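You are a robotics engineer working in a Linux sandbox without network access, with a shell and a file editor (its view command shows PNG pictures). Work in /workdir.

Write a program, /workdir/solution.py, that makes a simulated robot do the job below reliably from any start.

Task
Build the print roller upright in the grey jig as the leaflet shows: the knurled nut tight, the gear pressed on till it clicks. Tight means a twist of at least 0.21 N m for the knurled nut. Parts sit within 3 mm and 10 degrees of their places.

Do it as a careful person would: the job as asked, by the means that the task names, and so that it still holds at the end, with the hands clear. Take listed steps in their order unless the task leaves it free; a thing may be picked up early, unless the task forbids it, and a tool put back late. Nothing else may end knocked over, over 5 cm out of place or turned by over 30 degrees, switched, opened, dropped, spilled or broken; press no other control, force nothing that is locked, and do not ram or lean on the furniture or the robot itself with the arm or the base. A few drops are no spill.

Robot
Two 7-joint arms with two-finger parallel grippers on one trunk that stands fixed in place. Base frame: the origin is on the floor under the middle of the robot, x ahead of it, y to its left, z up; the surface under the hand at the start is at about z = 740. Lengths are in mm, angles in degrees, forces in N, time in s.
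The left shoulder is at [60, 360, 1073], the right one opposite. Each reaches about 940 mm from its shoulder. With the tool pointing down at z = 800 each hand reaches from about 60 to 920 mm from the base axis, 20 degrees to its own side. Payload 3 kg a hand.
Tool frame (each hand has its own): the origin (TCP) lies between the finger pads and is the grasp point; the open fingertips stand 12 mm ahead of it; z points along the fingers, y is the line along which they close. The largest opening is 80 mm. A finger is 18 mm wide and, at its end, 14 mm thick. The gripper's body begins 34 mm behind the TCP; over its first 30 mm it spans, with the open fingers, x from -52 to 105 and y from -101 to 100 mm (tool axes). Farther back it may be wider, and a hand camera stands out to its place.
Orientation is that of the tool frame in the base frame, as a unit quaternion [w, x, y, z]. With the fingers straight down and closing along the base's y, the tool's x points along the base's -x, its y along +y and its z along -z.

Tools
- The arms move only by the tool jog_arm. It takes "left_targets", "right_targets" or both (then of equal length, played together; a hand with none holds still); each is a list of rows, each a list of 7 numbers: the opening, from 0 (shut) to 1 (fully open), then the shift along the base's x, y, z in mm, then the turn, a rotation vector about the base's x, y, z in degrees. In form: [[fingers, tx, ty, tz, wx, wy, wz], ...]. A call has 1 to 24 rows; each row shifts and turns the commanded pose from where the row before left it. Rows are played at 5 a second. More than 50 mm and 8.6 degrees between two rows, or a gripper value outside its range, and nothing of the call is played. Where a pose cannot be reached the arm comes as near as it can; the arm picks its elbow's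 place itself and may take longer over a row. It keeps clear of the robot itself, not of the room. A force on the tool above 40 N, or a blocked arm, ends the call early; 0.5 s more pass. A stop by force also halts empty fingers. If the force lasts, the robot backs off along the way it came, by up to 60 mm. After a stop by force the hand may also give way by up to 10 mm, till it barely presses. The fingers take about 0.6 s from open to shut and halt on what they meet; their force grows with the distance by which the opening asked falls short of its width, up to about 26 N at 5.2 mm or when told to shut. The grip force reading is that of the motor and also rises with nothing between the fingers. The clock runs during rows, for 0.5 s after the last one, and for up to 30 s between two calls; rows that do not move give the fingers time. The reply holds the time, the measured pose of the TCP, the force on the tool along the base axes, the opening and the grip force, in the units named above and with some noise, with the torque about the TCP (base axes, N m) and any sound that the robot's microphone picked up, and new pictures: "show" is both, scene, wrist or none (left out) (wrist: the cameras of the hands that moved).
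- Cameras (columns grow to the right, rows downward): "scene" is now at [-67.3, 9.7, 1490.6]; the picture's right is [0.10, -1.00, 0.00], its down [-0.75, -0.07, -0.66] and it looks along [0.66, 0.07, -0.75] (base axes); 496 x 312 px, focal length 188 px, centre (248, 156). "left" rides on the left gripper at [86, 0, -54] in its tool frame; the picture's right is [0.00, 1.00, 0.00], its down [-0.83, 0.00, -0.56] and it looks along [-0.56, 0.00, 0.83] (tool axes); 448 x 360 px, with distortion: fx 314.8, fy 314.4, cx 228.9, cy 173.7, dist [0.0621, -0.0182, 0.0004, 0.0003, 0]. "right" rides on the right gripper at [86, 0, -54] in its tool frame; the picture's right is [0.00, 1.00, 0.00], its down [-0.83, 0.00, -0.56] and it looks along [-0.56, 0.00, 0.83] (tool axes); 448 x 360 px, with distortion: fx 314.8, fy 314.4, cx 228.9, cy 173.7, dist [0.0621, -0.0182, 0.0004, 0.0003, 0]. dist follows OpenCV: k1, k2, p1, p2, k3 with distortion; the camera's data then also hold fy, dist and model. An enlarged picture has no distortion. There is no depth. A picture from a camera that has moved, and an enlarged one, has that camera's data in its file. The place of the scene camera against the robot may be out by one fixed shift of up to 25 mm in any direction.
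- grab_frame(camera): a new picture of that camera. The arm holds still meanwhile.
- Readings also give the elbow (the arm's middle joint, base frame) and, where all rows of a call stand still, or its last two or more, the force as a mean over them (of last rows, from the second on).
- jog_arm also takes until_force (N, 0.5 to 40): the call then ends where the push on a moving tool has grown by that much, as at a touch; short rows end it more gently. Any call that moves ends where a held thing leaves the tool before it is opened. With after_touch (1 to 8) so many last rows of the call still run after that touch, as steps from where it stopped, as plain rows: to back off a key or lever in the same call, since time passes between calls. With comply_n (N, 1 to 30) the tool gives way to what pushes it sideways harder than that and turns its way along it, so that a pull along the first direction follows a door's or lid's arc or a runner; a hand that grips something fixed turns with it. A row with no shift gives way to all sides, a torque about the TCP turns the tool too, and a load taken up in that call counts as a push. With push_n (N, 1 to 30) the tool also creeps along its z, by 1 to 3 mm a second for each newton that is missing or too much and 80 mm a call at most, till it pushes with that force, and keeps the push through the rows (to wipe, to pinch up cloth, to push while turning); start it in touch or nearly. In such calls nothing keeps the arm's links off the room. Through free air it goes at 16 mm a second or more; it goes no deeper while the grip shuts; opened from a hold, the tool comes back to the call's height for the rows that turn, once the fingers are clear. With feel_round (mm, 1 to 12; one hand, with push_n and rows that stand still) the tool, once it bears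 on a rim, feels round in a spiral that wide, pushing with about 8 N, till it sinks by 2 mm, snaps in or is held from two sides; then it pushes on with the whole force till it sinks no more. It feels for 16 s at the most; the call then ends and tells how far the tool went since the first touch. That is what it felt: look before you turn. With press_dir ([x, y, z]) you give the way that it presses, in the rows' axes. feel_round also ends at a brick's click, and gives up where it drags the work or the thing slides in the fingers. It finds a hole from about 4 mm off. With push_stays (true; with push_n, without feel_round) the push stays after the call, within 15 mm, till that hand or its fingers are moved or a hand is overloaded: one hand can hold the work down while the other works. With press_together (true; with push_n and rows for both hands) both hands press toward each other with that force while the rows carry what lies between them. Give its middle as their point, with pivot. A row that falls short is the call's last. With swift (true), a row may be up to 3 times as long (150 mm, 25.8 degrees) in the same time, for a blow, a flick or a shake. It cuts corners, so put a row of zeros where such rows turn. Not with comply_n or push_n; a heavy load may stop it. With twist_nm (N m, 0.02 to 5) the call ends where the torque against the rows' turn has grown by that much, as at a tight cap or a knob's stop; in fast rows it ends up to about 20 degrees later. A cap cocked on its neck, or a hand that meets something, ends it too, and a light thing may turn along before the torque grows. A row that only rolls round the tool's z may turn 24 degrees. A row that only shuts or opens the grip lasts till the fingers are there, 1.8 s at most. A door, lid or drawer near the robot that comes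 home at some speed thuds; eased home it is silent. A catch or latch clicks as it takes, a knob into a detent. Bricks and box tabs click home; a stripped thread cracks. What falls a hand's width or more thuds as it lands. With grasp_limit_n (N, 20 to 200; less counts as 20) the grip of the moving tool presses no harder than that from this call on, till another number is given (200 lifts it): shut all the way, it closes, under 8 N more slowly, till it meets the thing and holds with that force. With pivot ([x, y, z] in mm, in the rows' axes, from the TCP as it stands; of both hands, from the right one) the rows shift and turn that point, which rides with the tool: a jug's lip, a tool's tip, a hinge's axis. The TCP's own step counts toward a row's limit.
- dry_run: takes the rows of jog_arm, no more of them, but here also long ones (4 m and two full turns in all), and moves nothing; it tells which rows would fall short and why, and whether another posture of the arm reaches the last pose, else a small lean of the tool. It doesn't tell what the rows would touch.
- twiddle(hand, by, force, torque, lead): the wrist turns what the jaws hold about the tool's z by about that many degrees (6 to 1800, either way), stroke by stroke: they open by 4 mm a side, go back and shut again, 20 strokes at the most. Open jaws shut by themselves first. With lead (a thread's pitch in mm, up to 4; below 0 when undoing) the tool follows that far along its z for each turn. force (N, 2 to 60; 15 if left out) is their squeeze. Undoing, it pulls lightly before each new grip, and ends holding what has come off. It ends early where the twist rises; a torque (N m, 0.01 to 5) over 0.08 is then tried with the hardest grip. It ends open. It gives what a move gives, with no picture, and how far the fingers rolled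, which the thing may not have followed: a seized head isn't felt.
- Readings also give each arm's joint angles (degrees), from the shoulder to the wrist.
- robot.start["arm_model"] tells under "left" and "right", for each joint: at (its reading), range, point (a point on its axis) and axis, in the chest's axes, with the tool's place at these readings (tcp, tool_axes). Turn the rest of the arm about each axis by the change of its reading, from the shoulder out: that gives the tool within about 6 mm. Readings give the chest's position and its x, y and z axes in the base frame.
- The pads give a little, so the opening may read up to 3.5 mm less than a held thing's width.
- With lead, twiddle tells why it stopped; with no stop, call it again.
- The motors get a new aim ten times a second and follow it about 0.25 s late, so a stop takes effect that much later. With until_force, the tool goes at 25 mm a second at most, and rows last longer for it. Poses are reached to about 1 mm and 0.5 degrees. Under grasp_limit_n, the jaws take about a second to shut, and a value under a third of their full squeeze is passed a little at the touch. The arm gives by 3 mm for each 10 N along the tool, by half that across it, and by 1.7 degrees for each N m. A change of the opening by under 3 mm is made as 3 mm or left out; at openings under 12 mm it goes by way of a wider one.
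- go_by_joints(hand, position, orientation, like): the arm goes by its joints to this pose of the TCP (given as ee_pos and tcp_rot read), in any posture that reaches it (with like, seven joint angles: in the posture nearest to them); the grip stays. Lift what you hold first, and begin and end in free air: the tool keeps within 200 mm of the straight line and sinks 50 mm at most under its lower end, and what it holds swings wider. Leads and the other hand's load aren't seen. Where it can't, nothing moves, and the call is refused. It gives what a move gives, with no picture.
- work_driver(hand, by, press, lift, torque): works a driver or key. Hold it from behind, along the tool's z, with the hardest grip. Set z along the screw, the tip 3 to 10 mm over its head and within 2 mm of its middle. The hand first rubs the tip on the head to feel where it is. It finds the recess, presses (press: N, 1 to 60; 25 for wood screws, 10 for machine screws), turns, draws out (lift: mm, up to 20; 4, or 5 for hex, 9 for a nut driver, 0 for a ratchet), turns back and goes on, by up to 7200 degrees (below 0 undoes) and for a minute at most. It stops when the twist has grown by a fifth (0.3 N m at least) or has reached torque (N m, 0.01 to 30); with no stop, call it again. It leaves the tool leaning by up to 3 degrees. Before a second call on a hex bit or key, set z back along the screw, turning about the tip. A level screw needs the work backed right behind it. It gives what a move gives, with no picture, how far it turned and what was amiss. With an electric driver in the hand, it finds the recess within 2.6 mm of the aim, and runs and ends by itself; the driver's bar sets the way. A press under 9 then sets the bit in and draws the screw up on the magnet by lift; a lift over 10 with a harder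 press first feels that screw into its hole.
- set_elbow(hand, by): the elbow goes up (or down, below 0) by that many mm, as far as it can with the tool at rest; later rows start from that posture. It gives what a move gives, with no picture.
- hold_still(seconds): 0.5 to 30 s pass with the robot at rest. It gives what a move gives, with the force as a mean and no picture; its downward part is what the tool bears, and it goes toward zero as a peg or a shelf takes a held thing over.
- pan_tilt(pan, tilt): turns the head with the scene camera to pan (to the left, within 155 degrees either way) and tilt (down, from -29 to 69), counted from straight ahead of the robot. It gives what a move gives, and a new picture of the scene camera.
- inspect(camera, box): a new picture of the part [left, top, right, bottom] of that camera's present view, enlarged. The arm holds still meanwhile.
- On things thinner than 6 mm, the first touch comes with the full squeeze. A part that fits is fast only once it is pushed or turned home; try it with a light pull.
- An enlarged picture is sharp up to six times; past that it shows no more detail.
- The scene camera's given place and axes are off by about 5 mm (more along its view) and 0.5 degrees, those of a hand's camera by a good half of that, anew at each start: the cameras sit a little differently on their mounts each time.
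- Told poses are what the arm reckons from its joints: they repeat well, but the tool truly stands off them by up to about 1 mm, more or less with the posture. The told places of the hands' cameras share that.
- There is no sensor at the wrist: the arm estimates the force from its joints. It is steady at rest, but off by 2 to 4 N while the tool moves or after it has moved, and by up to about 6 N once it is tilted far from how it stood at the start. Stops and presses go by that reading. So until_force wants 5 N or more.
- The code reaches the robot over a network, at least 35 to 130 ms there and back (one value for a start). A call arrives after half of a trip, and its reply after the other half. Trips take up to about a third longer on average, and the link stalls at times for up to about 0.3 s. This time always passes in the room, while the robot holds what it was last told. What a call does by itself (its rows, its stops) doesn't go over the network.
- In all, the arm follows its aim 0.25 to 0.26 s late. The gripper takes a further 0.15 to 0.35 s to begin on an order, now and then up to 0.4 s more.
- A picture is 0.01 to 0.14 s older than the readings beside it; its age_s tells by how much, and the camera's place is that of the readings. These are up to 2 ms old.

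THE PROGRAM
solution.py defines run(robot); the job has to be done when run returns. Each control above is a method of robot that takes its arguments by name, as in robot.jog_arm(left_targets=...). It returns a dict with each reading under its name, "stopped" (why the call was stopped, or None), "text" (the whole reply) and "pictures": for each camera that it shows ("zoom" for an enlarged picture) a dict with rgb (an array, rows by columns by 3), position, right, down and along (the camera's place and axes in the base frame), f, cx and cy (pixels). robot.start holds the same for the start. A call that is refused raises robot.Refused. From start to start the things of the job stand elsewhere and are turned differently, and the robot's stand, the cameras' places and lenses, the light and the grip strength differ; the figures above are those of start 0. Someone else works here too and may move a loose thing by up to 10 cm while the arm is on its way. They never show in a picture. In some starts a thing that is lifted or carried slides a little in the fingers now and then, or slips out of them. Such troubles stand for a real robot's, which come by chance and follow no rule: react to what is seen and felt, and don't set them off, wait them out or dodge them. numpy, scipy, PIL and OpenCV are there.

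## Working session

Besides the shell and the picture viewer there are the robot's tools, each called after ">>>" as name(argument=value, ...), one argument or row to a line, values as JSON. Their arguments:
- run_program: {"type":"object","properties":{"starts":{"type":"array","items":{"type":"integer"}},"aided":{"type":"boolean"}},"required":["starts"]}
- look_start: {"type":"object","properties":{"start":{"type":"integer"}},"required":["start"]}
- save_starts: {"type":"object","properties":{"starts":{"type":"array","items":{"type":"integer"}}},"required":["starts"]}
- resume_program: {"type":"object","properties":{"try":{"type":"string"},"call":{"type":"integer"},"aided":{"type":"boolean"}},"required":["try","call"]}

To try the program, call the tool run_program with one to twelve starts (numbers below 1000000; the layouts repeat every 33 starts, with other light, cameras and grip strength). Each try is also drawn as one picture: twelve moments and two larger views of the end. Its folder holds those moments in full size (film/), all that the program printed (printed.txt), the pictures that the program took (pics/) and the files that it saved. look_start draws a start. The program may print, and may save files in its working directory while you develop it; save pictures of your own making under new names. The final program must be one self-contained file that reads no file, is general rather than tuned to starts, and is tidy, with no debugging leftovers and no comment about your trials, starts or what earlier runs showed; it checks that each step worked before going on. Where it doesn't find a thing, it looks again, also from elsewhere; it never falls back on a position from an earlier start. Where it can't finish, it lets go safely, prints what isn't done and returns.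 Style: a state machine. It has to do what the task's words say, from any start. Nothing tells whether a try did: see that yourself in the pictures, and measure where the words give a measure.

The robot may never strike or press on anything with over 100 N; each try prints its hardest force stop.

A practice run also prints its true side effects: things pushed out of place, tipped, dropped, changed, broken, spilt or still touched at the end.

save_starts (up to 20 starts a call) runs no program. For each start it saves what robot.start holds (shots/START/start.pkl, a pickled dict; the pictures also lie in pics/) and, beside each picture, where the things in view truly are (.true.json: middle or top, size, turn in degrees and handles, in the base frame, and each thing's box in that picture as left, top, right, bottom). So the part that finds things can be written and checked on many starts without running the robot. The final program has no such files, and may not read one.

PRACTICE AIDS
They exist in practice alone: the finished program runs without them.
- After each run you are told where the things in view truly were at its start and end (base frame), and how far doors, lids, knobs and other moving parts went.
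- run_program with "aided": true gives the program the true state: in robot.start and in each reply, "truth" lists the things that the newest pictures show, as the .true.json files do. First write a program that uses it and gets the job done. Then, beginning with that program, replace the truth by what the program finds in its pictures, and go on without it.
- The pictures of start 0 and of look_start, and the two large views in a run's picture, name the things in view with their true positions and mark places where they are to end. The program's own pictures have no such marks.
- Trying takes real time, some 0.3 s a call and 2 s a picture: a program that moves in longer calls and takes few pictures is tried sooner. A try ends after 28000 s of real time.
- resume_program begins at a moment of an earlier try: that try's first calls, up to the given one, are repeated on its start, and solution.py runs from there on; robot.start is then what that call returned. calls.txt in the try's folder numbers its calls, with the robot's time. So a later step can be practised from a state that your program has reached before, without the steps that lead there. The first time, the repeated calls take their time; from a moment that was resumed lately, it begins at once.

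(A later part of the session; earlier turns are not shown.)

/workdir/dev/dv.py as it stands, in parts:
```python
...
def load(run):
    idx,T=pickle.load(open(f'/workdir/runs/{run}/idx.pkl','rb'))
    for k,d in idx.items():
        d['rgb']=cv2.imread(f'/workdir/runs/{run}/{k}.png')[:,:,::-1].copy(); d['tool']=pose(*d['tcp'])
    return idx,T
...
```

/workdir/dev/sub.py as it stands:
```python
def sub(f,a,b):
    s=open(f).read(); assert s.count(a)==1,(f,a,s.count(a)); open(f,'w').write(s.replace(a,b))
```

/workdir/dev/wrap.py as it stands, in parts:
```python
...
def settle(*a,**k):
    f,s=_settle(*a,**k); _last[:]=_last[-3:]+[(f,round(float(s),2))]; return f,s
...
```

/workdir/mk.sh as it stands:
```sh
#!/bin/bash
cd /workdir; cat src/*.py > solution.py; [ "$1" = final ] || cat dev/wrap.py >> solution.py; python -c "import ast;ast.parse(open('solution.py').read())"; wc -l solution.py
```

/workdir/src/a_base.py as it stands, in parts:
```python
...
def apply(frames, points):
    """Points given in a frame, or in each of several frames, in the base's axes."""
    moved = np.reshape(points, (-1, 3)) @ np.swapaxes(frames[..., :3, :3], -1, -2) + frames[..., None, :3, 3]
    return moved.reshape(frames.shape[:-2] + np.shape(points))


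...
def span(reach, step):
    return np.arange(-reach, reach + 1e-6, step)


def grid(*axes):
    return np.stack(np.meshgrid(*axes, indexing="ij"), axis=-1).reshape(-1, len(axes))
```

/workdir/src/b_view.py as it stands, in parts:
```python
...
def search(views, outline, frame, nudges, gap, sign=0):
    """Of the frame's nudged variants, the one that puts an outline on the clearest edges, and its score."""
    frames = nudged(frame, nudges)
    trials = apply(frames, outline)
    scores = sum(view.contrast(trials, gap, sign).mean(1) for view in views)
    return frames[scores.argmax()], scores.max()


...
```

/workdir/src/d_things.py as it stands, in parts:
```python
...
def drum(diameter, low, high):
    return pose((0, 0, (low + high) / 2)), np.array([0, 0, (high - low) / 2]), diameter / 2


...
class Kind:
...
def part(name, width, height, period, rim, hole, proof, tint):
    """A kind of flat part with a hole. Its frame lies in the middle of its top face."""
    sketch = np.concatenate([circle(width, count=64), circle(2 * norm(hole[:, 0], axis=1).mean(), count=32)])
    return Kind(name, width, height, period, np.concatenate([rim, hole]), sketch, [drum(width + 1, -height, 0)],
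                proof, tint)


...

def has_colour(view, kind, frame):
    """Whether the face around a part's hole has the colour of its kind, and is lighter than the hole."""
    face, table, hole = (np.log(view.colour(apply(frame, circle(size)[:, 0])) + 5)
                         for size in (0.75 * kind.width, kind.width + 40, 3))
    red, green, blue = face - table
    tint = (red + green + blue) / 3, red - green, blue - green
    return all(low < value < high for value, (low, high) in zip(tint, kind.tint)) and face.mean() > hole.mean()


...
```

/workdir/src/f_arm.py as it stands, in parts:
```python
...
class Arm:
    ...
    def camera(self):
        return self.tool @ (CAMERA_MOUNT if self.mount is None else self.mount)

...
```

```bash
cd /workdir && cat dev/t6.py dev/ds.py dev/dv.py dev/wrap.py dev/sm.py dev/sub.py; ls runs | tail -20; nproc; free -g
```

```text
from ds import *
D=loads(['030','036','037'])
def edges(kind,frame,view,crease):
    eye, top = apply(inv(frame), view.place), kind.outline
    bottom = top - kind.height * Z
    sg=np.where(norm(top[:,0],axis=1)>12,1,-1)
    walls = sg*(np.cross(top[:, 1] - top[:, 0], Z) * (eye - top[:, 0])).sum(1) > 0
    return np.concatenate([top[~walls | crease], bottom[walls]])
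def old(view,kind,frame):
    for nudges in (grid(span(9, 1), span(1, 1), span(9, 1), 0, span(12, 3), 0),grid(span(1, 0.5), span(1, 0.5), span(1, 1), 0, 0, span(8, 1) if kind.period else 0)):
        frame, _ = search([view], kind.outline, frame, nudges, 0.8)
    return settle([view], kind.outline, frame, (3, 1, 3, 1, 3, 3 * bool(kind.period)), (1.2, 0.7, 0.5))
def new(crease,tilts,sp):
    def f(view,kind,frame):
        for nudges in (grid(span(9, 1), span(1, 1), span(9, 1), 0, tilts, 0),grid(span(1, 0.5), span(1, 0.5), span(1, 1), 0, 0, span(8, 1) if kind.period else 0)):
            frame, _ = search([view], edges(kind,frame,view,crease), frame, nudges, 0.8)
        return settle([view], edges(kind,frame,view,crease), frame, (3, 1, 3, 0.5, sp, 3 * bool(kind.period)), (1.2, 0.7, 0.5))
    return f
M={'old':old,'s0_3':new(False,0,3),'c0_3':new(True,0,3),'s4_3':new(False,(-4,0,4),3),'c4_3':new(True,(-4,0,4),3),'s0_1.5':new(False,0,1.5)}
for name in sys.argv[1:]:
    rng=np.random.default_rng(0); R={}; T=[]
    for d in D:
        k=d['k']; f0=nudged(d['frame'],rng.uniform(-1,1,6)*[5,0.5,4,0.5,4,2])
        f,sh=M[name](d['v'],k,f0); e=step_between(np.eye(4),inv(d['frame'])@f); e[:3]=(inv(d['frame'])@f@pose(-Z*k.height/2))[:3,3]+Z*k.height/2
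        if d['t']['tilt']<2: R.setdefault(k.name,[]).append([*e,sh])
        else: T.append((d['t']['tilt'],int(e[4]),round(float(sh),1)))
    print(name,T)
    for k,r in R.items():
        r=np.array(r); print('  ',k[:5],len(r),'mean',r.mean(0).round(1),'sd',r.std(0)[:6].round(1),'max',abs(r).max(0)[:6].round(1),'minshare',r[:,6].min().round(2))
# dataset of in-hand views
from dv import *
import re
NM={'bearer':DISC,'red print':RED,'blue print':BLUE,'white sp':SPACER,'knurled':NUT,'black dr':GEAR}
def loads(runs):
    out=[]
    for d in sum((sorted(glob.glob(f'/workdir/runs/{a}_start*')) for a in runs),[]):
        run=d.split('/')[-1]; V={v.n:v for v in views(run)}; g=None
        for l in open(d+'/log.txt'):
            if m:=re.search(r'  grip [\d.]+ \[(.*?)\]',l): g=np.array(m.group(1).split(),float)
            if m:=re.search(r'  load \w+ [\d.]+ \[(.*?)\] \[(.*?)\] az(\S+) .*true (\[.*?\])',l):
                v=V[int(l.split()[0])]; c=eval(m.group(4)); t=[t for t in v.truth if t['centre']==c][0]; k=[k for n,k in NM.items() if t['name'].startswith(n)][0]
                az=float(m.group(3)); yaw=az+wrap(t['yaw']-az,90) if k.period==90 else az
                out.append(dict(run=run,v=v,k=k,t=t,frame=pose(np.array(c)+[0,0,k.height/2],turn(Z,yaw)),slid=None if g is None else np.array(m.group(1).split(),float)-g)); g=None
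    return out
if __name__=='__main__':
    D=loads(['030','036','037']); print(len(D))
    for d in D:
        if d['slid'] is not None and norm(d['slid'])>2.5: print(d['run'],d['v'].n,d['k'].name,d['slid'],d['t']['tilt'])
import glob,pickle,json,sys,os,time
for f in sorted(glob.glob('/workdir/src/*.py')): exec(compile(open(f).read(),f,'exec'),globals())
np.set_printoptions(precision=2,suppress=True,linewidth=200)
def load(run):
    idx,T=pickle.load(open(f'/workdir/runs/{run}/idx.pkl','rb'))
    for k,d in idx.items():
        d['rgb']=cv2.imread(f'/workdir/runs/{run}/{k}.png')[:,:,::-1].copy(); d['tool']=pose(*d['tcp'])
    return idx,T
def draw(v,M,k=1,col=(0,255,0),im=None):
    if im is None: im=cv2.resize(v.image[:,:,::-1].astype(np.uint8),None,fx=k,fy=k,interpolation=cv2.INTER_CUBIC)
    for u in v.project(M[:,0]):
        if np.abs(u).max()<5000: cv2.circle(im,tuple(int(round(((a+.5)*k-.5)*16)) for a in u),16,col,-1,cv2.LINE_AA,4)
    return im
def tile(ims,c,out='/workdir/dev/a.png'):
    H=max(i.shape[0] for i in ims);W=max(i.shape[1] for i in ims)
    ims=[np.pad(i,((0,H-i.shape[0]),(0,W-i.shape[1]),(0,0))) for i in ims]
    while len(ims)%c: ims.append(ims[0]*0)
    cv2.imwrite(out,np.vstack([np.hstack(ims[i:i+c]) for i in range(0,len(ims),c)]))
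def q2m(q): return Rotation.from_quat([q[1],q[2],q[3],q[0]]).as_matrix()
R15=['014_start0','014_start19']+[f'015_start{s}' for s in (1,2,4,5,6,8,11,13,16,25,27,31)]
R25=[f'025_start{s}' for s in (33,36,40,42,43,45)]
def views(run):
    V=pickle.load(open(f'/workdir/runs/{run}/views.pkl','rb')); out=[]
    fs=[f for f in sorted(glob.glob(f'/workdir/runs/{run}/pics/*.png')) if not os.path.basename(f).startswith('000')]
    if len(V)>len(fs): V=[v for v,w in zip(V,V[1:]+[None]) if not (w and w[1].get('dist') is None and v[1].get('dist') is not None)]
    assert len(fs)==len(V),(len(fs),len(V))
    for f,(n,p,cam,truth) in zip(fs,V):
        p=dict(p,rgb=cv2.imread(f)[:,:,::-1].copy()); v=View(p,cam); v.n=n; v.truth=truth; v.pic=p; v.file=f; out.append(v)
    return out


# ======== development logging
import time as _t
np.set_printoptions(precision=1, suppress=True, linewidth=200)
_NM={'bearer':DISC,'red print':RED,'blue print':BLUE,'white sp':SPACER,'knurled':NUT,'black dr':GEAR,'square sp':SPINDLE}
class _Rob:
    def __init__(s,r): s.r=r; s.start=r.start; s.Refused=r.Refused; s.n=0; s.t=0; s.truth=[]; s.log=open('log.txt','w'); s.pics={}
    def __getattr__(s,name):
        f=getattr(s.r,name)
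        def g(**k):
            try: r=f(**k)
            except s.Refused as e: s.say('!! refused',name,e,{a:np.round(b,2) for a,b in k.items() if a in('position','like')}); raise
            s.n+=1; s.t=r.get('time_s',s.t)
            if r.get('truth') and r.get('pictures'): s.truth=r['truth']
            ex={a:b for a,b in r.items() if b and (a in('stopped','heard','fingers rolled','strokes') or 'reach' in a or 'short' in a)}
            if ex: ex={a:str(b).replace('the force on the tool changed by as much as was asked','touch').split('; the commanded')[0] for a,b in ex.items()}
            if ex: s.say('   ',name,{a:b for a,b in k.items() if 'targets' not in a},ex,r.get('left_ee_pos'),r.get('left_contact_force'),r.get('left_wrist_torque'))
            return r
        return g
    def say(s,*a): print(f'{s.n} {s.t:.0f}s',*a,file=s.log,flush=True)
def _true(rob,kind,place):
    ts=[t for t in rob.truth if any(t['name'].startswith(n) and k is kind for n,k in _NM.items())]
    if ts:
        t=min(ts,key=lambda t:norm(t['centre']-place)); return f"true {t['centre']} yaw {wrap(t['yaw'],90)} tilt {t['tilt']}"
    return ''
def _fr(f): return f"{f[:3,3]} az{heading(f[:,0]):.1f} up{f[:3,2]*57.3}"
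def _patch(cls,name,after):
    f=getattr(cls,name)
    def g(self,*a,**k):
        t0=_t.process_time()
        try: r=f(self,*a,**k)
        except Trouble as e: self.robot.say('!!',name,e); raise
        after(self,r,a,_t.process_time()-t0); return r
    g.__name__=name; setattr(cls,name,g)
_patch(Arm,'route',lambda s,r,a,t: setattr(s,'_r',r))
_patch(Arm,'travel',lambda s,r,a,t: s.robot.say('    travel',s.side,len(s._r),s.tool[:3,3],s.posture.astype(int),(s.posture-s._r[-1]).astype(int),f'{t:.1f}'))
_patch(Arm,'feel',lambda s,r,a,t: s.robot.say('    feel',f'{r:.1f}',s.tool[:3,3]))
_patch(Arm,'grip',lambda s,r,a,t: s.robot.say('    grip',s.width,s.load.frame[:3,3]))
_patch(Job,'measure_load',lambda s,r,a,t: s.robot.say('  load',r,_last[-1][1],s.arm.load.frame[:3,3],_fr(s.arm.tool@s.arm.load.frame),_true(s.robot,s.arm.load.kind,s.arm.tool[:3,3])))
_patch(Job,'measure_spindle',lambda s,r,a,t: s.robot.say('  spindle',r,[l[1] for l in _last[-2:]],(_last[-2][0]-s.bench.jig)[:3,3],s.arm.load.frame[:3,3],_fr(s.arm.tool@s.arm.load.frame),_true(s.robot,s.arm.load.kind,s.arm.tool[:3,3])))
_patch(Job,'choose',lambda s,r,a,t: s.robot.say('choose',s.bench.built,r.__name__,s.plan and (s.plan.thing.kind.name,s.plan.arm.side,s.plan.purpose,round(float(s.plan.mark),1),_fr(s.plan.tool)),len(s.bench.things),f'{t:.1f}'))
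_patch(Job,'approach',lambda s,r,a,t: s.robot.say('  approach',r.__name__,_shares[-1],_fr(s.plan.thing.frame),_true(s.robot,s.plan.thing.kind,s.plan.thing.place)))
_patch(Job,'survey',lambda s,r,a,t: s.robot.say('survey',_fr(s.bench.jig),_fr(s.bench.leaflet),[(t.kind.name[:3],t.place[:2].astype(int).tolist()) for t in s.bench.things],f'{t:.1f}'))
_patch(Job,'locate_socket',lambda s,r,a,t: s.robot.say('socket',_fr(s.bench.jig),_last[-1][1],s.left.mount[:3,3]))
_patch(Job,'inspect',lambda s,r,a,t: s.robot.say('  inspect',s.bench.built,_fr(_last[-1][0]),_last[-1][1]))
_shares=[0]; _measure=measure
def measure(v,k,f):
    import sys
    r=_measure(v,k,f)
    if sys._getframe(1).f_code.co_name=='approach': _shares[:]=[round(float(r[1]),2)]
    return r
_last=[]; _settle=settle
def settle(*a,**k):
    f,s=_settle(*a,**k); _last[:]=_last[-3:]+[(f,round(float(s),2))]; return f,s
_V=View.__init__; _views=[]
def _vi(self,picture,camera,**k):
    _V(self,picture,camera,**k)
    if not k: _views.append((_R[0].n,{a:b for a,b in picture.items() if a!='rgb'},camera,_R[0].truth))
View.__init__=_vi; _R=[]
def run(robot):
    import pickle
    r=_Rob(robot); _R[:]=[r]
    try: Job(r).run()
    finally: pickle.dump(_views,open('views.pkl','wb'))
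# short summary of runs: sm.py 037
import sys,glob,re,collections
for d in sorted(sum((glob.glob(f'/workdir/runs/{a}_start*') for a in sys.argv[1:]),[]),key=lambda d:int(d.split('start')[1])):
    L=open(d+'/log.txt').read().splitlines()
    ap=[float(m.group(1)) for l in L if (m:=re.search(r'approach (?:pick|slide) ([\d.]+)',l))]
    ld=[float(m.group(1)) for l in L if (m:=re.search(r'load \w+ ([\d.]+)',l))]
    ins=[(l.split()[3],l.split()[-1]) for l in L if ' inspect ' in l and '!!' not in l and float(l.split()[-1])<0.85]
    sp=[m.group(1) for l in L if (m:=re.search(r'spindle \w+ (\[.*?\])',l))]
    print(d.split('/')[-1],L[-1].split()[:2],'ap',sorted(ap)[:2],'ld',sorted(ld)[:2],'sp',*sp,'ins',' '.join(':'.join(i) for i in ins),'touch',sum('touch' in l for l in L),'rechoose',sum('approach choose' in l for l in L),'tw',sum('twiddle' in l for l in L),sum('twist_nm' in l for l in L),'heard',[m.group(1) for l in L if (m:=re.search(r"'heard': '(.*?)'",l))])
    for l in L:
        if '!!' in l: print('     ',l[:170])
def sub(f,a,b):
    s=open(f).read(); assert s.count(a)==1,(f,a,s.count(a)); open(f,'w').write(s.replace(a,b))
029_start4
030_start24
030_start4
031_start4
032_start4
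033_start4
034_start4
035_start26
036_start19
036_start2
036_start26
036_start8
037_start0
037_start13
037_start23
037_start24
037_start25
037_start29
037_start31
037_start6
2
               total        used        free      shared  buff/cache   available
Mem:               3           0           3           0           0           3
Swap:              0           0           0
```

```bash
cd /workdir && cat > /tmp/e.py <<'EOF'
import sys; sys.path.insert(0,'dev')
from sub import sub
sub('src/d_things.py','''    return Kind(name, width, height, period, np.concatenate([rim, hole]), sketch, [drum(width + 1, -height, 0)],
                proof, tint)
''','''    outline = np.concatenate([rim, hole[:, ::-1]])      # with the face on its left
    return Kind(name, width, height, period, outline, sketch, [drum(width + 1, -height, 0)], proof, tint)
''')
sub('src/d_things.py','''def has_colour(view, kind, frame):''','''def edges_in_view(view, kind, frame):
    """A part's outline, and the lower edges of those of its walls that face the camera."""
    top, eye = kind.outline, apply(inv(frame), view.place)
    facing = (np.cross(top[:, 1] - top[:, 0], Z) * (eye - top[:, 0])).sum(1) > 0
    return np.concatenate([top, top[facing] - kind.height * Z])


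def has_colour(view, kind, frame):''')
sub('src/g_job.py','''        for nudges in (grid(span(9, 1), span(1, 1), span(9, 1), 0, span(12, 3), 0),
                       grid(span(1, 0.5), span(1, 0.5), span(1, 1), 0, 0, span(8, 1) if kind.period else 0)):
            frame, _ = search([view], kind.outline, frame, nudges, 0.8)
        frame, share = settle([view], kind.outline, frame, (3, 1, 3, 1, 3, 3 * bool(kind.period)), (1.2, 0.7, 0.5))
        if share > 0.8 * kind.proof:
            arm.load.frame = inv(arm.tool) @ frame
        return share > 0.8 * kind.proof
''','''        for nudges in (grid(span(9, 1), span(1, 1), span(9, 1), 0, span(4, 4), 0),
                       grid(span(1, 0.5), span(1, 0.5), span(1, 1), 0, 0, span(8, 1) if kind.period else 0)):
            frame, _ = search([view], edges_in_view(view, kind, frame), frame, nudges, 0.8)
        spread = (3, 1, 3, 0.5, 3, 3 * bool(kind.period))
        frame, share = settle([view], edges_in_view(view, kind, frame), frame, spread, (1.2, 0.7, 0.5))
        if share > 0.7 * kind.proof:
            arm.load.frame = inv(arm.tool) @ frame
        return share > 0.7 * kind.proof
''')
EOF
python /tmp/e.py && ./mk.sh
```

```text
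1300 solution.py
```

>>> run_program(
  starts=[1,3,4,5,7,9,10,11,12,14],
  aided=true,
)

```text
start 1: the program ran to its end; ended at 898 s after 376 calls; force stops 0; side effects: none; picture: runs/038_start1/film.png
truly, at the start (base frame, mm): square spindle middle [713.0, 320.0, 769.0], turned 0.0 degrees; bearer disc middle [403.0, 371.0, 744.0], turned 60.0 degrees; red print ring middle [439.0, 282.0, 750.0], turned 109.0 degrees; white spacer middle [615.0, 193.0, 744.0], turned -163.0 degrees; blue print ring middle [425.0, 114.0, 750.0], turned -42.0 degrees; white spacer middle [317.0, 152.0, 744.0], turned -136.0 degrees; red print ring middle [875.0, 23.0, 750.0], turned 48.0 degrees; white spacer middle [802.0, 140.0, 744.0], turned -136.0 degrees; blue print ring middle [520.0, 238.0, 750.0], turned 160.0 degrees; bearer disc middle [635.0, -14.0, 744.0], turned 102.0 degrees; knurled nut middle [501.0, 69.0, 746.0], turned 13.0 degrees; black drive gear middle [286.0, 221.0, 745.0], turned -22.0 degrees; leaflet middle [732.0, 467.0, 873.0], turned 4.0 degrees
truly, at the end (base frame, mm): square spindle middle [715.0, 185.0, 840.0], turned 1.0 degrees; bearer disc middle [715.0, 185.0, 895.0], turned 87.0 degrees; red print ring middle [715.0, 185.0, 852.0], turned 88.0 degrees; blue print ring middle [715.0, 185.0, 881.0], turned -3.0 degrees; red print ring middle [715.0, 185.0, 794.0], turned 90.0 degrees; blue print ring middle [716.0, 185.0, 823.0], turned 180.0 degrees; bearer disc middle [715.0, 185.0, 780.0], turned -180.0 degrees; knurled nut middle [715.0, 185.0, 905.0], turned -19.0 degrees; black drive gear middle [715.0, 185.0, 921.0], turned 178.0 degrees
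The print roller is built.

start 3: the program ran to its end; ended at 824 s after 376 calls; force stops 0; side effects: none; picture: runs/038_start3/film.png
truly, at the start (base frame, mm): square spindle middle [713.0, 270.0, 769.0], turned 0.0 degrees; bearer disc middle [439.0, 68.0, 744.0], turned -96.0 degrees; red print ring middle [437.0, -15.0, 750.0], turned 177.0 degrees; white spacer middle [632.0, 206.0, 744.0], turned 13.0 degrees; blue print ring middle [349.0, -120.0, 750.0], turned 152.0 degrees; white spacer middle [507.0, 116.0, 744.0], turned 169.0 degrees; red print ring middle [797.0, 62.0, 750.0], turned 168.0 degrees; white spacer middle [554.0, 273.0, 744.0], turned -121.0 degrees; blue print ring middle [812.0, 204.0, 750.0], turned -20.0 degrees; bearer disc middle [635.0, 121.0, 744.0], turned 117.0 degrees; knurled nut middle [554.0, 32.0, 746.0], turned 133.0 degrees; black drive gear middle [402.0, 184.0, 745.0], turned -81.0 degrees; leaflet middle [769.0, 421.0, 873.0], turned -1.0 degrees
truly, at the end (base frame, mm): square spindle middle [715.0, 135.0, 840.0], turned 0.0 degrees; bearer disc middle [715.0, 135.0, 895.0], turned -94.0 degrees; red print ring middle [715.0, 135.0, 794.0], turned 179.0 degrees; blue print ring middle [715.0, 135.0, 881.0], turned 86.0 degrees; red print ring middle [715.0, 135.0, 852.0], turned -93.0 degrees; blue print ring middle [715.0, 135.0, 823.0], turned -2.0 degrees; bearer disc middle [715.0, 135.0, 780.0], turned 179.0 degrees; knurled nut middle [715.0, 135.0, 905.0], turned 102.0 degrees; black drive gear middle [715.0, 135.0, 921.0], turned 52.0 degrees
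The print roller is built.

start 4: the program ran to its end; ended at 781 s after 344 calls; force stops 0; side effects: none; picture: runs/038_start4/film.png
truly, at the start (base frame, mm): square spindle middle [713.0, 320.0, 769.0], turned 0.0 degrees; bearer disc middle [489.0, 127.0, 744.0], turned 69.0 degrees; red print ring middle [384.0, 183.0, 750.0], turned -166.0 degrees; white spacer middle [314.0, 168.0, 744.0], turned 158.0 degrees; blue print ring middle [607.0, 243.0, 750.0], turned -23.0 degrees; white spacer middle [355.0, 256.0, 744.0], turned -36.0 degrees; red print ring middle [733.0, 55.0, 750.0], turned -104.0 degrees; white spacer middle [833.0, 230.0, 744.0], turned 29.0 degrees; blue print ring middle [649.0, -2.0, 750.0], turned -39.0 degrees; bearer disc middle [503.0, 23.0, 744.0], turned -111.0 degrees; knurled nut middle [610.0, 125.0, 746.0], turned 102.0 degrees; black drive gear middle [484.0, 243.0, 745.0], turned 110.0 degrees; leaflet middle [664.0, 457.0, 873.0], turned 1.0 degrees
truly, at the end (base frame, mm): square spindle middle [715.0, 185.0, 840.0], turned 0.0 degrees; bearer disc middle [715.0, 185.0, 780.0], turned 89.0 degrees; red print ring middle [715.0, 185.0, 852.0], turned 178.0 degrees; blue print ring middle [715.0, 185.0, 881.0], turned 87.0 degrees; red print ring middle [715.0, 185.0, 794.0], turned -90.0 degrees; blue print ring middle [715.0, 185.0, 823.0], turned 0.0 degrees; bearer disc middle [715.0, 185.0, 895.0], turned -93.0 degrees; knurled nut middle [715.0, 185.0, 905.0], turned 87.0 degrees; black drive gear middle [715.0, 185.0, 921.0], turned 106.0 degrees; leaflet middle [664.0, 457.0, 873.0], turned 1.0 degrees
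The print roller is built.

start 5: the program ran to its end; ended at 1024 s after 443 calls; force stops 0; side effects: none; picture: runs/038_start5/film.png
truly, at the start (base frame, mm): square spindle middle [763.0, 270.0, 769.0], turned 0.0 degrees; bearer disc middle [726.0, 48.0, 744.0], turned -86.0 degrees; red print ring middle [766.0, -38.0, 750.0], turned 11.0 degrees; white spacer middle [495.0, 206.0, 744.0], turned 24.0 degrees; blue print ring middle [642.0, 103.0, 750.0], turned -15.0 degrees; white spacer middle [632.0, 269.0, 744.0], turned 94.0 degrees; red print ring middle [885.0, 171.0, 750.0], turned -100.0 degrees; white spacer middle [811.0, 36.0, 744.0], turned -85.0 degrees; blue print ring middle [882.0, 50.0, 750.0], turned 65.0 degrees; bearer disc middle [677.0, -51.0, 744.0], turned -174.0 degrees; knurled nut middle [402.0, 210.0, 746.0], turned -70.0 degrees; black drive gear middle [477.0, -93.0, 745.0], turned -43.0 degrees; leaflet middle [759.0, 409.0, 873.0], turned -2.0 degrees
truly, at the end (base frame, mm): square spindle middle [765.0, 135.0, 840.0], turned 0.0 degrees; bearer disc middle [765.0, 135.0, 895.0], turned 85.0 degrees; red print ring middle [765.0, 134.0, 852.0], turned -93.0 degrees; blue print ring middle [765.0, 135.0, 881.0], turned 176.0 degrees; red print ring middle [765.0, 135.0, 794.0], turned -94.0 degrees; blue print ring middle [765.0, 135.0, 823.0], turned 88.0 degrees; bearer disc middle [765.0, 135.0, 780.0], turned 177.0 degrees; knurled nut middle [765.0, 135.0, 905.0], turned 60.0 degrees; black drive gear middle [765.0, 135.0, 921.0], turned -128.0 degrees
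pick: the white spacer slipped out of the fingers
pick: the bearer disc slipped out of the fingers
mount: the gear slipped out of the fingers
The print roller is built.

start 7: the program ran to its end; ended at 887 s after 403 calls; force stops 0; side effects: none; picture: runs/038_start7/film.png
truly, at the start (base frame, mm): square spindle middle [713.0, 270.0, 769.0], turned 0.0 degrees; bearer disc middle [745.0, 207.0, 744.0], turned -148.0 degrees; red print ring middle [365.0, 26.0, 750.0], turned -124.0 degrees; white spacer middle [450.0, 58.0, 744.0], turned -98.0 degrees; blue print ring middle [506.0, 214.0, 750.0], turned -171.0 degrees; white spacer middle [626.0, -75.0, 744.0], turned -108.0 degrees; red print ring middle [831.0, 197.0, 750.0], turned -84.0 degrees; white spacer middle [784.0, 1.0, 744.0], turned -18.0 degrees; blue print ring middle [595.0, 148.0, 750.0], turned -128.0 degrees; bearer disc middle [610.0, 65.0, 744.0], turned 87.0 degrees; knurled nut middle [593.0, 222.0, 746.0], turned -26.0 degrees; black drive gear middle [389.0, 319.0, 745.0], turned -52.0 degrees; leaflet middle [697.0, 419.0, 873.0], turned -2.0 degrees
truly, at the end (base frame, mm): square spindle middle [715.0, 135.0, 840.0], turned 0.0 degrees; bearer disc middle [715.0, 135.0, 895.0], turned 86.0 degrees; red print ring middle [715.0, 135.0, 852.0], turned -93.0 degrees; blue print ring middle [715.0, 135.0, 823.0], turned 178.0 degrees; red print ring middle [716.0, 135.0, 794.0], turned -90.0 degrees; blue print ring middle [715.0, 135.0, 881.0], turned -94.0 degrees; bearer disc middle [715.0, 135.0, 780.0], turned 90.0 degrees; knurled nut middle [715.0, 135.0, 905.0], turned -55.0 degrees; black drive gear middle [715.0, 135.0, 921.0],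 turned 88.0 degrees; leaflet middle [697.0, 419.0, 873.0], turned -2.0 degrees
pick: the fingers closed to 0 mm, not on the red ring
pick: the blue ring slipped out of the fingers
The print roller is built.

start 9: the program ran to its end; ended at 928 s after 443 calls; force stops 0; side effects: none; picture: runs/038_start9/film.png
truly, at the start (base frame, mm): square spindle middle [713.0, 320.0, 769.0], turned 0.0 degrees; bearer disc middle [528.0, -8.0, 744.0], turned 132.0 degrees; red print ring middle [289.0, 154.0, 750.0], turned 114.0 degrees; white spacer middle [538.0, 246.0, 744.0], turned 54.0 degrees; blue print ring middle [628.0, 33.0, 750.0], turned -66.0 degrees; white spacer middle [817.0, 290.0, 744.0], turned 73.0 degrees; red print ring middle [565.0, 168.0, 750.0], turned 136.0 degrees; white spacer middle [818.0, 153.0, 744.0], turned -19.0 degrees; blue print ring middle [721.0, 71.0, 750.0], turned 91.0 degrees; bearer disc middle [418.0, 159.0, 744.0], turned -96.0 degrees; knurled nut middle [467.0, 403.0, 746.0], turned -60.0 degrees; black drive gear middle [434.0, 273.0, 745.0], turned 139.0 degrees; leaflet middle [776.0, 463.0, 873.0], turned 1.0 degrees
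truly, at the end (base frame, mm): square spindle middle [715.0, 185.0, 840.0], turned 0.0 degrees; bearer disc middle [715.0, 185.0, 895.0], turned 177.0 degrees; red print ring middle [716.0, 185.0, 794.0], turned 90.0 degrees; blue print ring middle [715.0, 185.0, 823.0], turned -90.0 degrees; red print ring middle [716.0, 185.0, 852.0], turned 178.0 degrees; blue print ring middle [715.0, 185.0, 881.0], turned 177.0 degrees; bearer disc middle [716.0, 185.0, 780.0], turned -91.0 degrees; knurled nut middle [715.0, 185.0, 905.0], turned -61.0 degrees; black drive gear middle [715.0, 185.0, 921.0], turned -165.0 degrees
set_aside: the white spacer slipped out of the fingers
pick: the fingers closed to 0 mm, not on the blue ring
pick: the blue ring slipped out of the fingers
mount: the blue ring slipped out of the fingers
set_aside: the blue ring slipped out of the fingers
mount: the gear slipped out of the fingers
The print roller is built.

start 10: the program ran to its end; ended at 800 s after 360 calls; force stops 1, the hardest at 40 N; side effects: none; picture: runs/038_start10/film.png
truly, at the start (base frame, mm): square spindle middle [713.0, 320.0, 769.0], turned 0.0 degrees; bearer disc middle [451.0, 214.0, 744.0], turned 45.0 degrees; red print ring middle [376.0, -52.0, 750.0], turned 141.0 degrees; white spacer middle [623.0, 154.0, 744.0], turned 91.0 degrees; blue print ring middle [307.0, 172.0, 750.0], turned 107.0 degrees; white spacer middle [799.0, 119.0, 744.0], turned 178.0 degrees; red print ring middle [789.0, 1.0, 750.0], turned 7.0 degrees; white spacer middle [623.0, 233.0, 744.0], turned 161.0 degrees; blue print ring middle [604.0, 42.0, 750.0], turned 75.0 degrees; bearer disc middle [545.0, 288.0, 744.0], turned 78.0 degrees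; knurled nut middle [527.0, 196.0, 746.0], turned -49.0 degrees; black drive gear middle [398.0, 311.0, 745.0], turned -133.0 degrees; leaflet middle [750.0, 473.0, 873.0], turned -1.0 degrees
truly, at the end (base frame, mm): square spindle middle [715.0, 185.0, 840.0], turned 1.0 degrees; bearer disc middle [715.0, 185.0, 780.0], turned 91.0 degrees; red print ring middle [715.0, 184.0, 794.0], turned -179.0 degrees; blue print ring middle [715.0, 185.0, 881.0], turned 89.0 degrees; red print ring middle [715.0, 185.0, 852.0], turned 89.0 degrees; blue print ring middle [715.0, 185.0, 823.0], turned 90.0 degrees; bearer disc middle [715.0, 185.0, 895.0], turned -1.0 degrees; knurled nut middle [715.0, 185.0, 905.0], turned -73.0 degrees; black drive gear middle [715.0, 185.0, 921.0], turned -2.0 degrees
set_aside: the left arm was stopped: stopped in row 1 (left hand): the force on the tool passed its limit at 40 N (the readings are from after the stop); the commanded pose is now the measured one
The print roller is built.

start 11: the program ran to its end; ended at 856 s after 376 calls; force stops 0; side effects: none; picture: runs/038_start11/film.png
truly, at the start (base frame, mm): square spindle middle [763.0, 370.0, 769.0], turned 0.0 degrees; bearer disc middle [407.0, 160.0, 744.0], turned -39.0 degrees; red print ring middle [482.0, 437.0, 750.0], turned -128.0 degrees; white spacer middle [484.0, -52.0, 744.0], turned -29.0 degrees; blue print ring middle [651.0, 219.0, 750.0], turned 1.0 degrees; white spacer middle [717.0, 65.0, 744.0], turned -178.0 degrees; red print ring middle [792.0, 94.0, 750.0], turned -28.0 degrees; white spacer middle [886.0, 272.0, 744.0], turned 74.0 degrees; blue print ring middle [617.0, 57.0, 750.0], turned 5.0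 degrees; bearer disc middle [660.0, 296.0, 744.0], turned 0.0 degrees; knurled nut middle [471.0, 320.0, 746.0], turned 101.0 degrees; black drive gear middle [342.0, 394.0, 745.0], turned -99.0 degrees; leaflet middle [830.0, 527.0, 873.0], turned 1.0 degrees
truly, at the end (base frame, mm): square spindle middle [765.0, 235.0, 840.0], turned 1.0 degrees; bearer disc middle [765.0, 234.0, 780.0], turned 1.0 degrees; red print ring middle [765.0, 235.0, 852.0], turned -91.0 degrees; blue print ring middle [765.0, 235.0, 881.0], turned -2.0 degrees; red print ring middle [765.0, 234.0, 794.0], turned 1.0 degrees; blue print ring middle [765.0, 235.0, 823.0], turned 0.0 degrees; bearer disc middle [765.0, 235.0, 895.0], turned 178.0 degrees; knurled nut middle [765.0, 235.0, 905.0], turned -150.0 degrees; black drive gear middle [765.0, 235.0, 921.0], turned 34.0 degrees
The print roller is built.

start 12: the program ran to its end; ended at 1012 s after 448 calls; force stops 0; side effects: none; picture: runs/038_start12/film.png
truly, at the start (base frame, mm): square spindle middle [763.0, 270.0, 769.0], turned 0.0 degrees; bearer disc middle [649.0, 128.0, 744.0], turned 57.0 degrees; red print ring middle [584.0, 272.0, 750.0], turned 169.0 degrees; white spacer middle [463.0, 53.0, 744.0], turned -32.0 degrees; blue print ring middle [424.0, -49.0, 750.0], turned 174.0 degrees; white spacer middle [562.0, 177.0, 744.0], turned -121.0 degrees; red print ring middle [861.0, 194.0, 750.0], turned 168.0 degrees; white spacer middle [815.0, -54.0, 744.0], turned 90.0 degrees; blue print ring middle [822.0, 28.0, 750.0], turned 152.0 degrees; bearer disc middle [404.0, 192.0, 744.0], turned -27.0 degrees; knurled nut middle [716.0, 10.0, 746.0], turned -126.0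 degrees; black drive gear middle [391.0, 76.0, 745.0], turned 174.0 degrees
truly, at the end (base frame, mm): square spindle middle [765.0, 135.0, 840.0], turned 1.0 degrees; bearer disc middle [765.0, 135.0, 895.0], turned -93.0 degrees; red print ring middle [765.0, 135.0, 852.0], turned 88.0 degrees; blue print ring middle [765.0, 135.0, 823.0], turned 179.0 degrees; red print ring middle [765.0, 135.0, 794.0], turned 180.0 degrees; blue print ring middle [765.0, 135.0, 881.0], turned 177.0 degrees; bearer disc middle [765.0, 135.0, 780.0], turned 0.0 degrees; knurled nut middle [765.0, 135.0, 905.0], turned 25.0 degrees; black drive gear middle [765.0, 135.0, 921.0], turned -2.0 degrees
set_aside: the red ring slipped out of the fingers
approach: the red ring isn't where it was
approach: the red ring isn't where it was
set_aside: the blue ring slipped out of the fingers
approach: the red ring isn't where it was
approach: the red ring isn't where it was
pick: the red ring slipped out of the fingers
pick: the bearer disc slipped out of the fingers
The print roller is built.

start 14: the program ran to its end; ended at 818 s after 358 calls; force stops 0; side effects: none; picture: runs/038_start14/film.png
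truly, at the start (base frame, mm): square spindle middle [763.0, 320.0, 769.0], turned 0.0 degrees; bearer disc middle [423.0, -19.0, 744.0], turned -2.0 degrees; red print ring middle [785.0, -27.0, 750.0], turned 40.0 degrees; white spacer middle [320.0, 224.0, 744.0], turned 147.0 degrees; blue print ring middle [563.0, 8.0, 750.0], turned 22.0 degrees; white spacer middle [632.0, 331.0, 744.0], turned 173.0 degrees; red print ring middle [737.0, 80.0, 750.0], turned -133.0 degrees; white spacer middle [858.0, 124.0, 744.0], turned -70.0 degrees; blue print ring middle [648.0, 84.0, 750.0], turned 44.0 degrees; bearer disc middle [437.0, 210.0, 744.0], turned -10.0 degrees; knurled nut middle [845.0, 276.0, 746.0], turned 179.0 degrees; black drive gear middle [434.0, 335.0, 745.0], turned -85.0 degrees; leaflet middle [765.0, 479.0, 873.0], turned 0.0 degrees
truly, at the end (base frame, mm): square spindle middle [765.0, 185.0, 840.0], turned 1.0 degrees; bearer disc middle [765.0, 184.0, 780.0], turned 1.0 degrees; red print ring middle [765.0, 185.0, 852.0], turned 89.0 degrees; blue print ring middle [765.0, 184.0, 823.0], turned 0.0 degrees; red print ring middle [765.0, 184.0, 794.0], turned -89.0 degrees; blue print ring middle [765.0, 185.0, 881.0], turned 88.0 degrees; bearer disc middle [765.0, 185.0, 895.0], turned -2.0 degrees; knurled nut middle [765.0, 185.0, 905.0], turned 136.0 degrees; black drive gear middle [765.0, 185.0, 921.0], turned 70.0 degrees
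The print roller is built.
```

```bash
cd /workdir; python dev/sm.py 038; grep -n -B12 -A8 "passed its limit" runs/038_start10/log.txt | cut -c1-220 | head -60
```

```text
038_start1 ['376', '898s'] ap [0.85, 0.91] ld [0.76, 0.79] sp [0.94, 0.83] ins 1:0.83 10:0.67 11:0.67 touch 4 rechoose 0 tw 7 6 heard ['snap']
038_start3 ['376', '824s'] ap [0.9, 0.9] ld [0.7, 0.76] sp [0.95, 0.81] ins 1:0.71 10:0.6 11:0.6 touch 2 rechoose 0 tw 7 6 heard ['snap']
038_start4 ['344', '781s'] ap [0.92, 0.93] ld [0.77, 0.86] sp [0.94, 0.85] ins 1:0.67 10:0.58 11:0.6 touch 2 rechoose 0 tw 7 6 heard ['snap']
038_start5 ['438', '1024s'] ap [0.9, 0.9] ld [0.76, 0.85] sp [0.95, 0.82] ins 1:0.81 10:0.62 11:0.52 touch 1 rechoose 0 tw 7 5 heard ['thud', 'snap']
      209 422s !! refused go_by_joints it found no way there; nothing moved {'position': array([765.4,  17.6, 966.6]), 'like': array([15.6, 44. ,  5.4, 75. , 42.4, 55. , 85.5])
      209 422s !! refused go_by_joints it found no way there; nothing moved {'position': array([759.1, -23. , 870. ]), 'like': array([26.7, 54.5,  3.4, 67. , -4.9, 48.9, -2.8])
      211 426s !! refused go_by_joints it found no way there; nothing moved {'position': array([765.4,  17.6, 966.6]), 'like': array([15.6, 44. ,  5.4, 75. , 42.4, 55. , 85.5])
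      267 519s !! refused go_by_joints it found no way there; nothing moved {'position': array([ 764.6,   16.4, 1047. ]), 'like': array([16.3, 39.1,  3.7, 72.1, 41.4, 61.1, 90.
      316 606s !! refused go_by_joints it found no way there; nothing moved {'position': array([ 766. ,   16.8, 1047.2]), 'like': array([16.4, 39.5,  3.4, 71.4, 41.1, 61.6, 90.
      404 957s !! travel the gear slipped out of the fingers
038_start7 ['403', '887s'] ap [0.84, 0.88] ld [0.72, 0.72] sp [0.93, 0.71] ins 1:0.75 10:0.6 11:0.58 touch 1 rechoose 0 tw 7 6 heard ['snap']
      54 121s !! grip the fingers closed to 0 mm, not on the red ring
038_start9 ['443', '928s'] ap [0.84, 0.9] ld [0.83, 0.84] sp [0.94, 0.79] ins 1:0.79 10:0.56 11:0.56 touch 1 rechoose 0 tw 7 6 heard ['thud', 'thud', 'snap']
      41 75s !! feel the white spacer slipped out of the fingers
      231 407s !! grip the fingers closed to 0 mm, not on the blue ring
      273 475s !! travel the blue ring slipped out of the fingers
      286 496s !! travel the blue ring slipped out of the fingers
      407 874s !! travel the gear slipped out of the fingers
038_start10 ['360', '800s'] ap [0.88, 0.93] ld [0.72, 0.78] sp [0.69, 0.72] ins 1:0.81 10:0.62 11:0.58 touch 1 rechoose 0 tw 7 6 heard ['snap']
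038_start11 ['375', '856s'] ap [0.84, 0.88] ld [0.7, 0.76] sp [0.93, 0.81] ins 1:0.75 10:0.62 11:0.58 touch 1 rechoose 0 tw 7 6 heard ['snap']
      251 468s !! refused go_by_joints it found no way there; nothing moved {'position': array([765.8, 232.7, 965.4]), 'like': array([ 20. ,  45.9,  -0.3,  68.2, -37.4,  83.2, 
038_start12 ['444', '1012s'] ap [0.86, 0.93] ld [0.77, 0.79] sp [1.0, 0.85] ins 1:0.77 10:0.6 11:0.65 touch 4 rechoose 0 tw 7 6 heard ['snap']
      39 87s !! travel the red ring slipped out of the fingers
      47 102s !! approach the red ring isn't where it was
      55 120s !! approach the red ring isn't where it was
      72 154s !! feel the blue ring slipped out of the fingers
      80 169s !! approach the red ring isn't where it was
      88 188s !! approach the red ring isn't where it was
      278 542s !! refused go_by_joints it found no way there; nothing moved {'position': array([ 765.6,  137.8, 1046.1]), 'like': array([ 6. , 33.1,  4.3, 80.8, 41.5, 65.3, 81.
      278 542s !! refused go_by_joints it found no way there; nothing moved {'position': array([813.9,  94.2, 950.9]), 'like': array([ 19.7,  45.1,  -0.8,  73.5,   2.9,  45.9, 
      280 546s !! refused go_by_joints it found no way there; nothing moved {'position': array([ 765.6,  137.8, 1046.1]), 'like': array([ 6. , 33.1,  4.3, 80.8, 41.5, 65.3, 81.
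      335 635s !! refused go_by_joints it found no way there; nothing moved {'position': array([766. , 137.7, 965.8]), 'like': array([ 5. , 38.2,  6.3, 83.9, 42.7, 58.6, 76.5])
038_start14 ['358', '818s'] ap [0.92, 0.93] ld [0.78, 0.82] sp [0.97, 0.82] ins 1:0.83 10:0.65 11:0.75 touch 1 rechoose 0 tw 7 6 heard ['snap']
157-306 707s     travel left 2 [715.4 184.5 912.5] [ 10  32   5  96  -3  51 -72] [-1  0  1  0  0  0  0] 0.1
158-308 710s     jog_arm {'twist_nm': 0.4} {'stopped': 'stopped in row 4 (left hand): the torque grew by the amount asked'} [715.3, 184.5, 912.6] [-1.3, 0.5, 0.3] [0.0, -0.2, -0.02]
159-312 716s     travel left 2 [715.4 164.2 965. ] [ 25  41   1  74 -36  85 -53] [0 0 0 0 0 0 0] 0.1
160-314 717s   inspect 11 [715.5 185.1 912.4] az90.0 up[ 0.   0.  57.3] 0.58
161-314 717s choose 11 approach ('gear', 'left', 'set aside', -6.4, '[398.6 310.8 755.4] az170.0 up[-14.6   2.6 -55.3]') 1 1.1
162-316 722s     travel left 3 [398.1 311.4 825.4] [ 10   4  -2 156   0  34  -1] [ 5  0 -5  0  0  0  0] 0.1
163-320 727s   approach pick 0.88 [398.6 311.  751. ] az-5.7 up[ 0.   0.  57.3] true [398.0, 311.0, 745.0] yaw -43.0 tilt 0
164-321 730s     feel 0.8 [398.8 310.4 754.9]
165-322 732s     grip 43.0 [-0.9  0.6  3.7]
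166-324 738s     travel left 2 [450.7 292.9 824.7] [  6  10   3 146   1  37   3] [ 3  0 -3  0  1  0 -1] 0.1
167-326 740s   load True 0.72 [-0.5 -0.   3.2] [450.1 293.3 821.6] az179.7 up[-0.3  0.3 57.3] true [450.0, 293.0, 816.0] yaw -38.0 tilt 0
168-327 745s     feel 1.0 [450.6 293.4 754.9]
169:328 746s     jog_arm {} {'stopped': 'stopped in row 1 (left hand): the force on the tool passed its limit at 40 N (the readings are from after the stop)'} [451.1, 293.5, 755.0] [-2.2, 0.2, 1.2] [-0.02, -0.22, -0.09]
170-330 749s choose 11 approach ('gear', 'left', 'mount', -3.6, '[450.5 294.2 754.5] az-45.0 up[ -0.   -0.  -57.3]') 1 1.2
171-331 756s     travel left 2 [450.4 294.6 824.6] [ -56   15   58  154  -39   21 -187] [0 0 0 0 0 0 0] 0.2
172-335 760s   approach pick 0.93 [450.1 293.9 751. ] az-180.0 up[ 0.   0.  57.3] true [450.0, 294.0, 745.0] yaw -38.0 tilt 0
173-336 764s     feel 0.9 [450.4 293.3 755.1]
174-337 765s     grip 42.7 [-0.7 -0.3  4. ]
175-340 772s     travel left 3 [715.6 184.7 965.3] [ 15  28   0  94   0  57 -83] [0 0 0 0 0 0 0] 0.3
176-342 773s   load True 0.78 [-0.2  0.   3.7] [715.8 184.8 961.5] az90.4 up[-0.  -0.1 57.3] true [715.0, 185.0, 955.0] yaw -1.0 tilt 0
177-344 776s     feel 2.4 [716.  184.4 932. ]
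```

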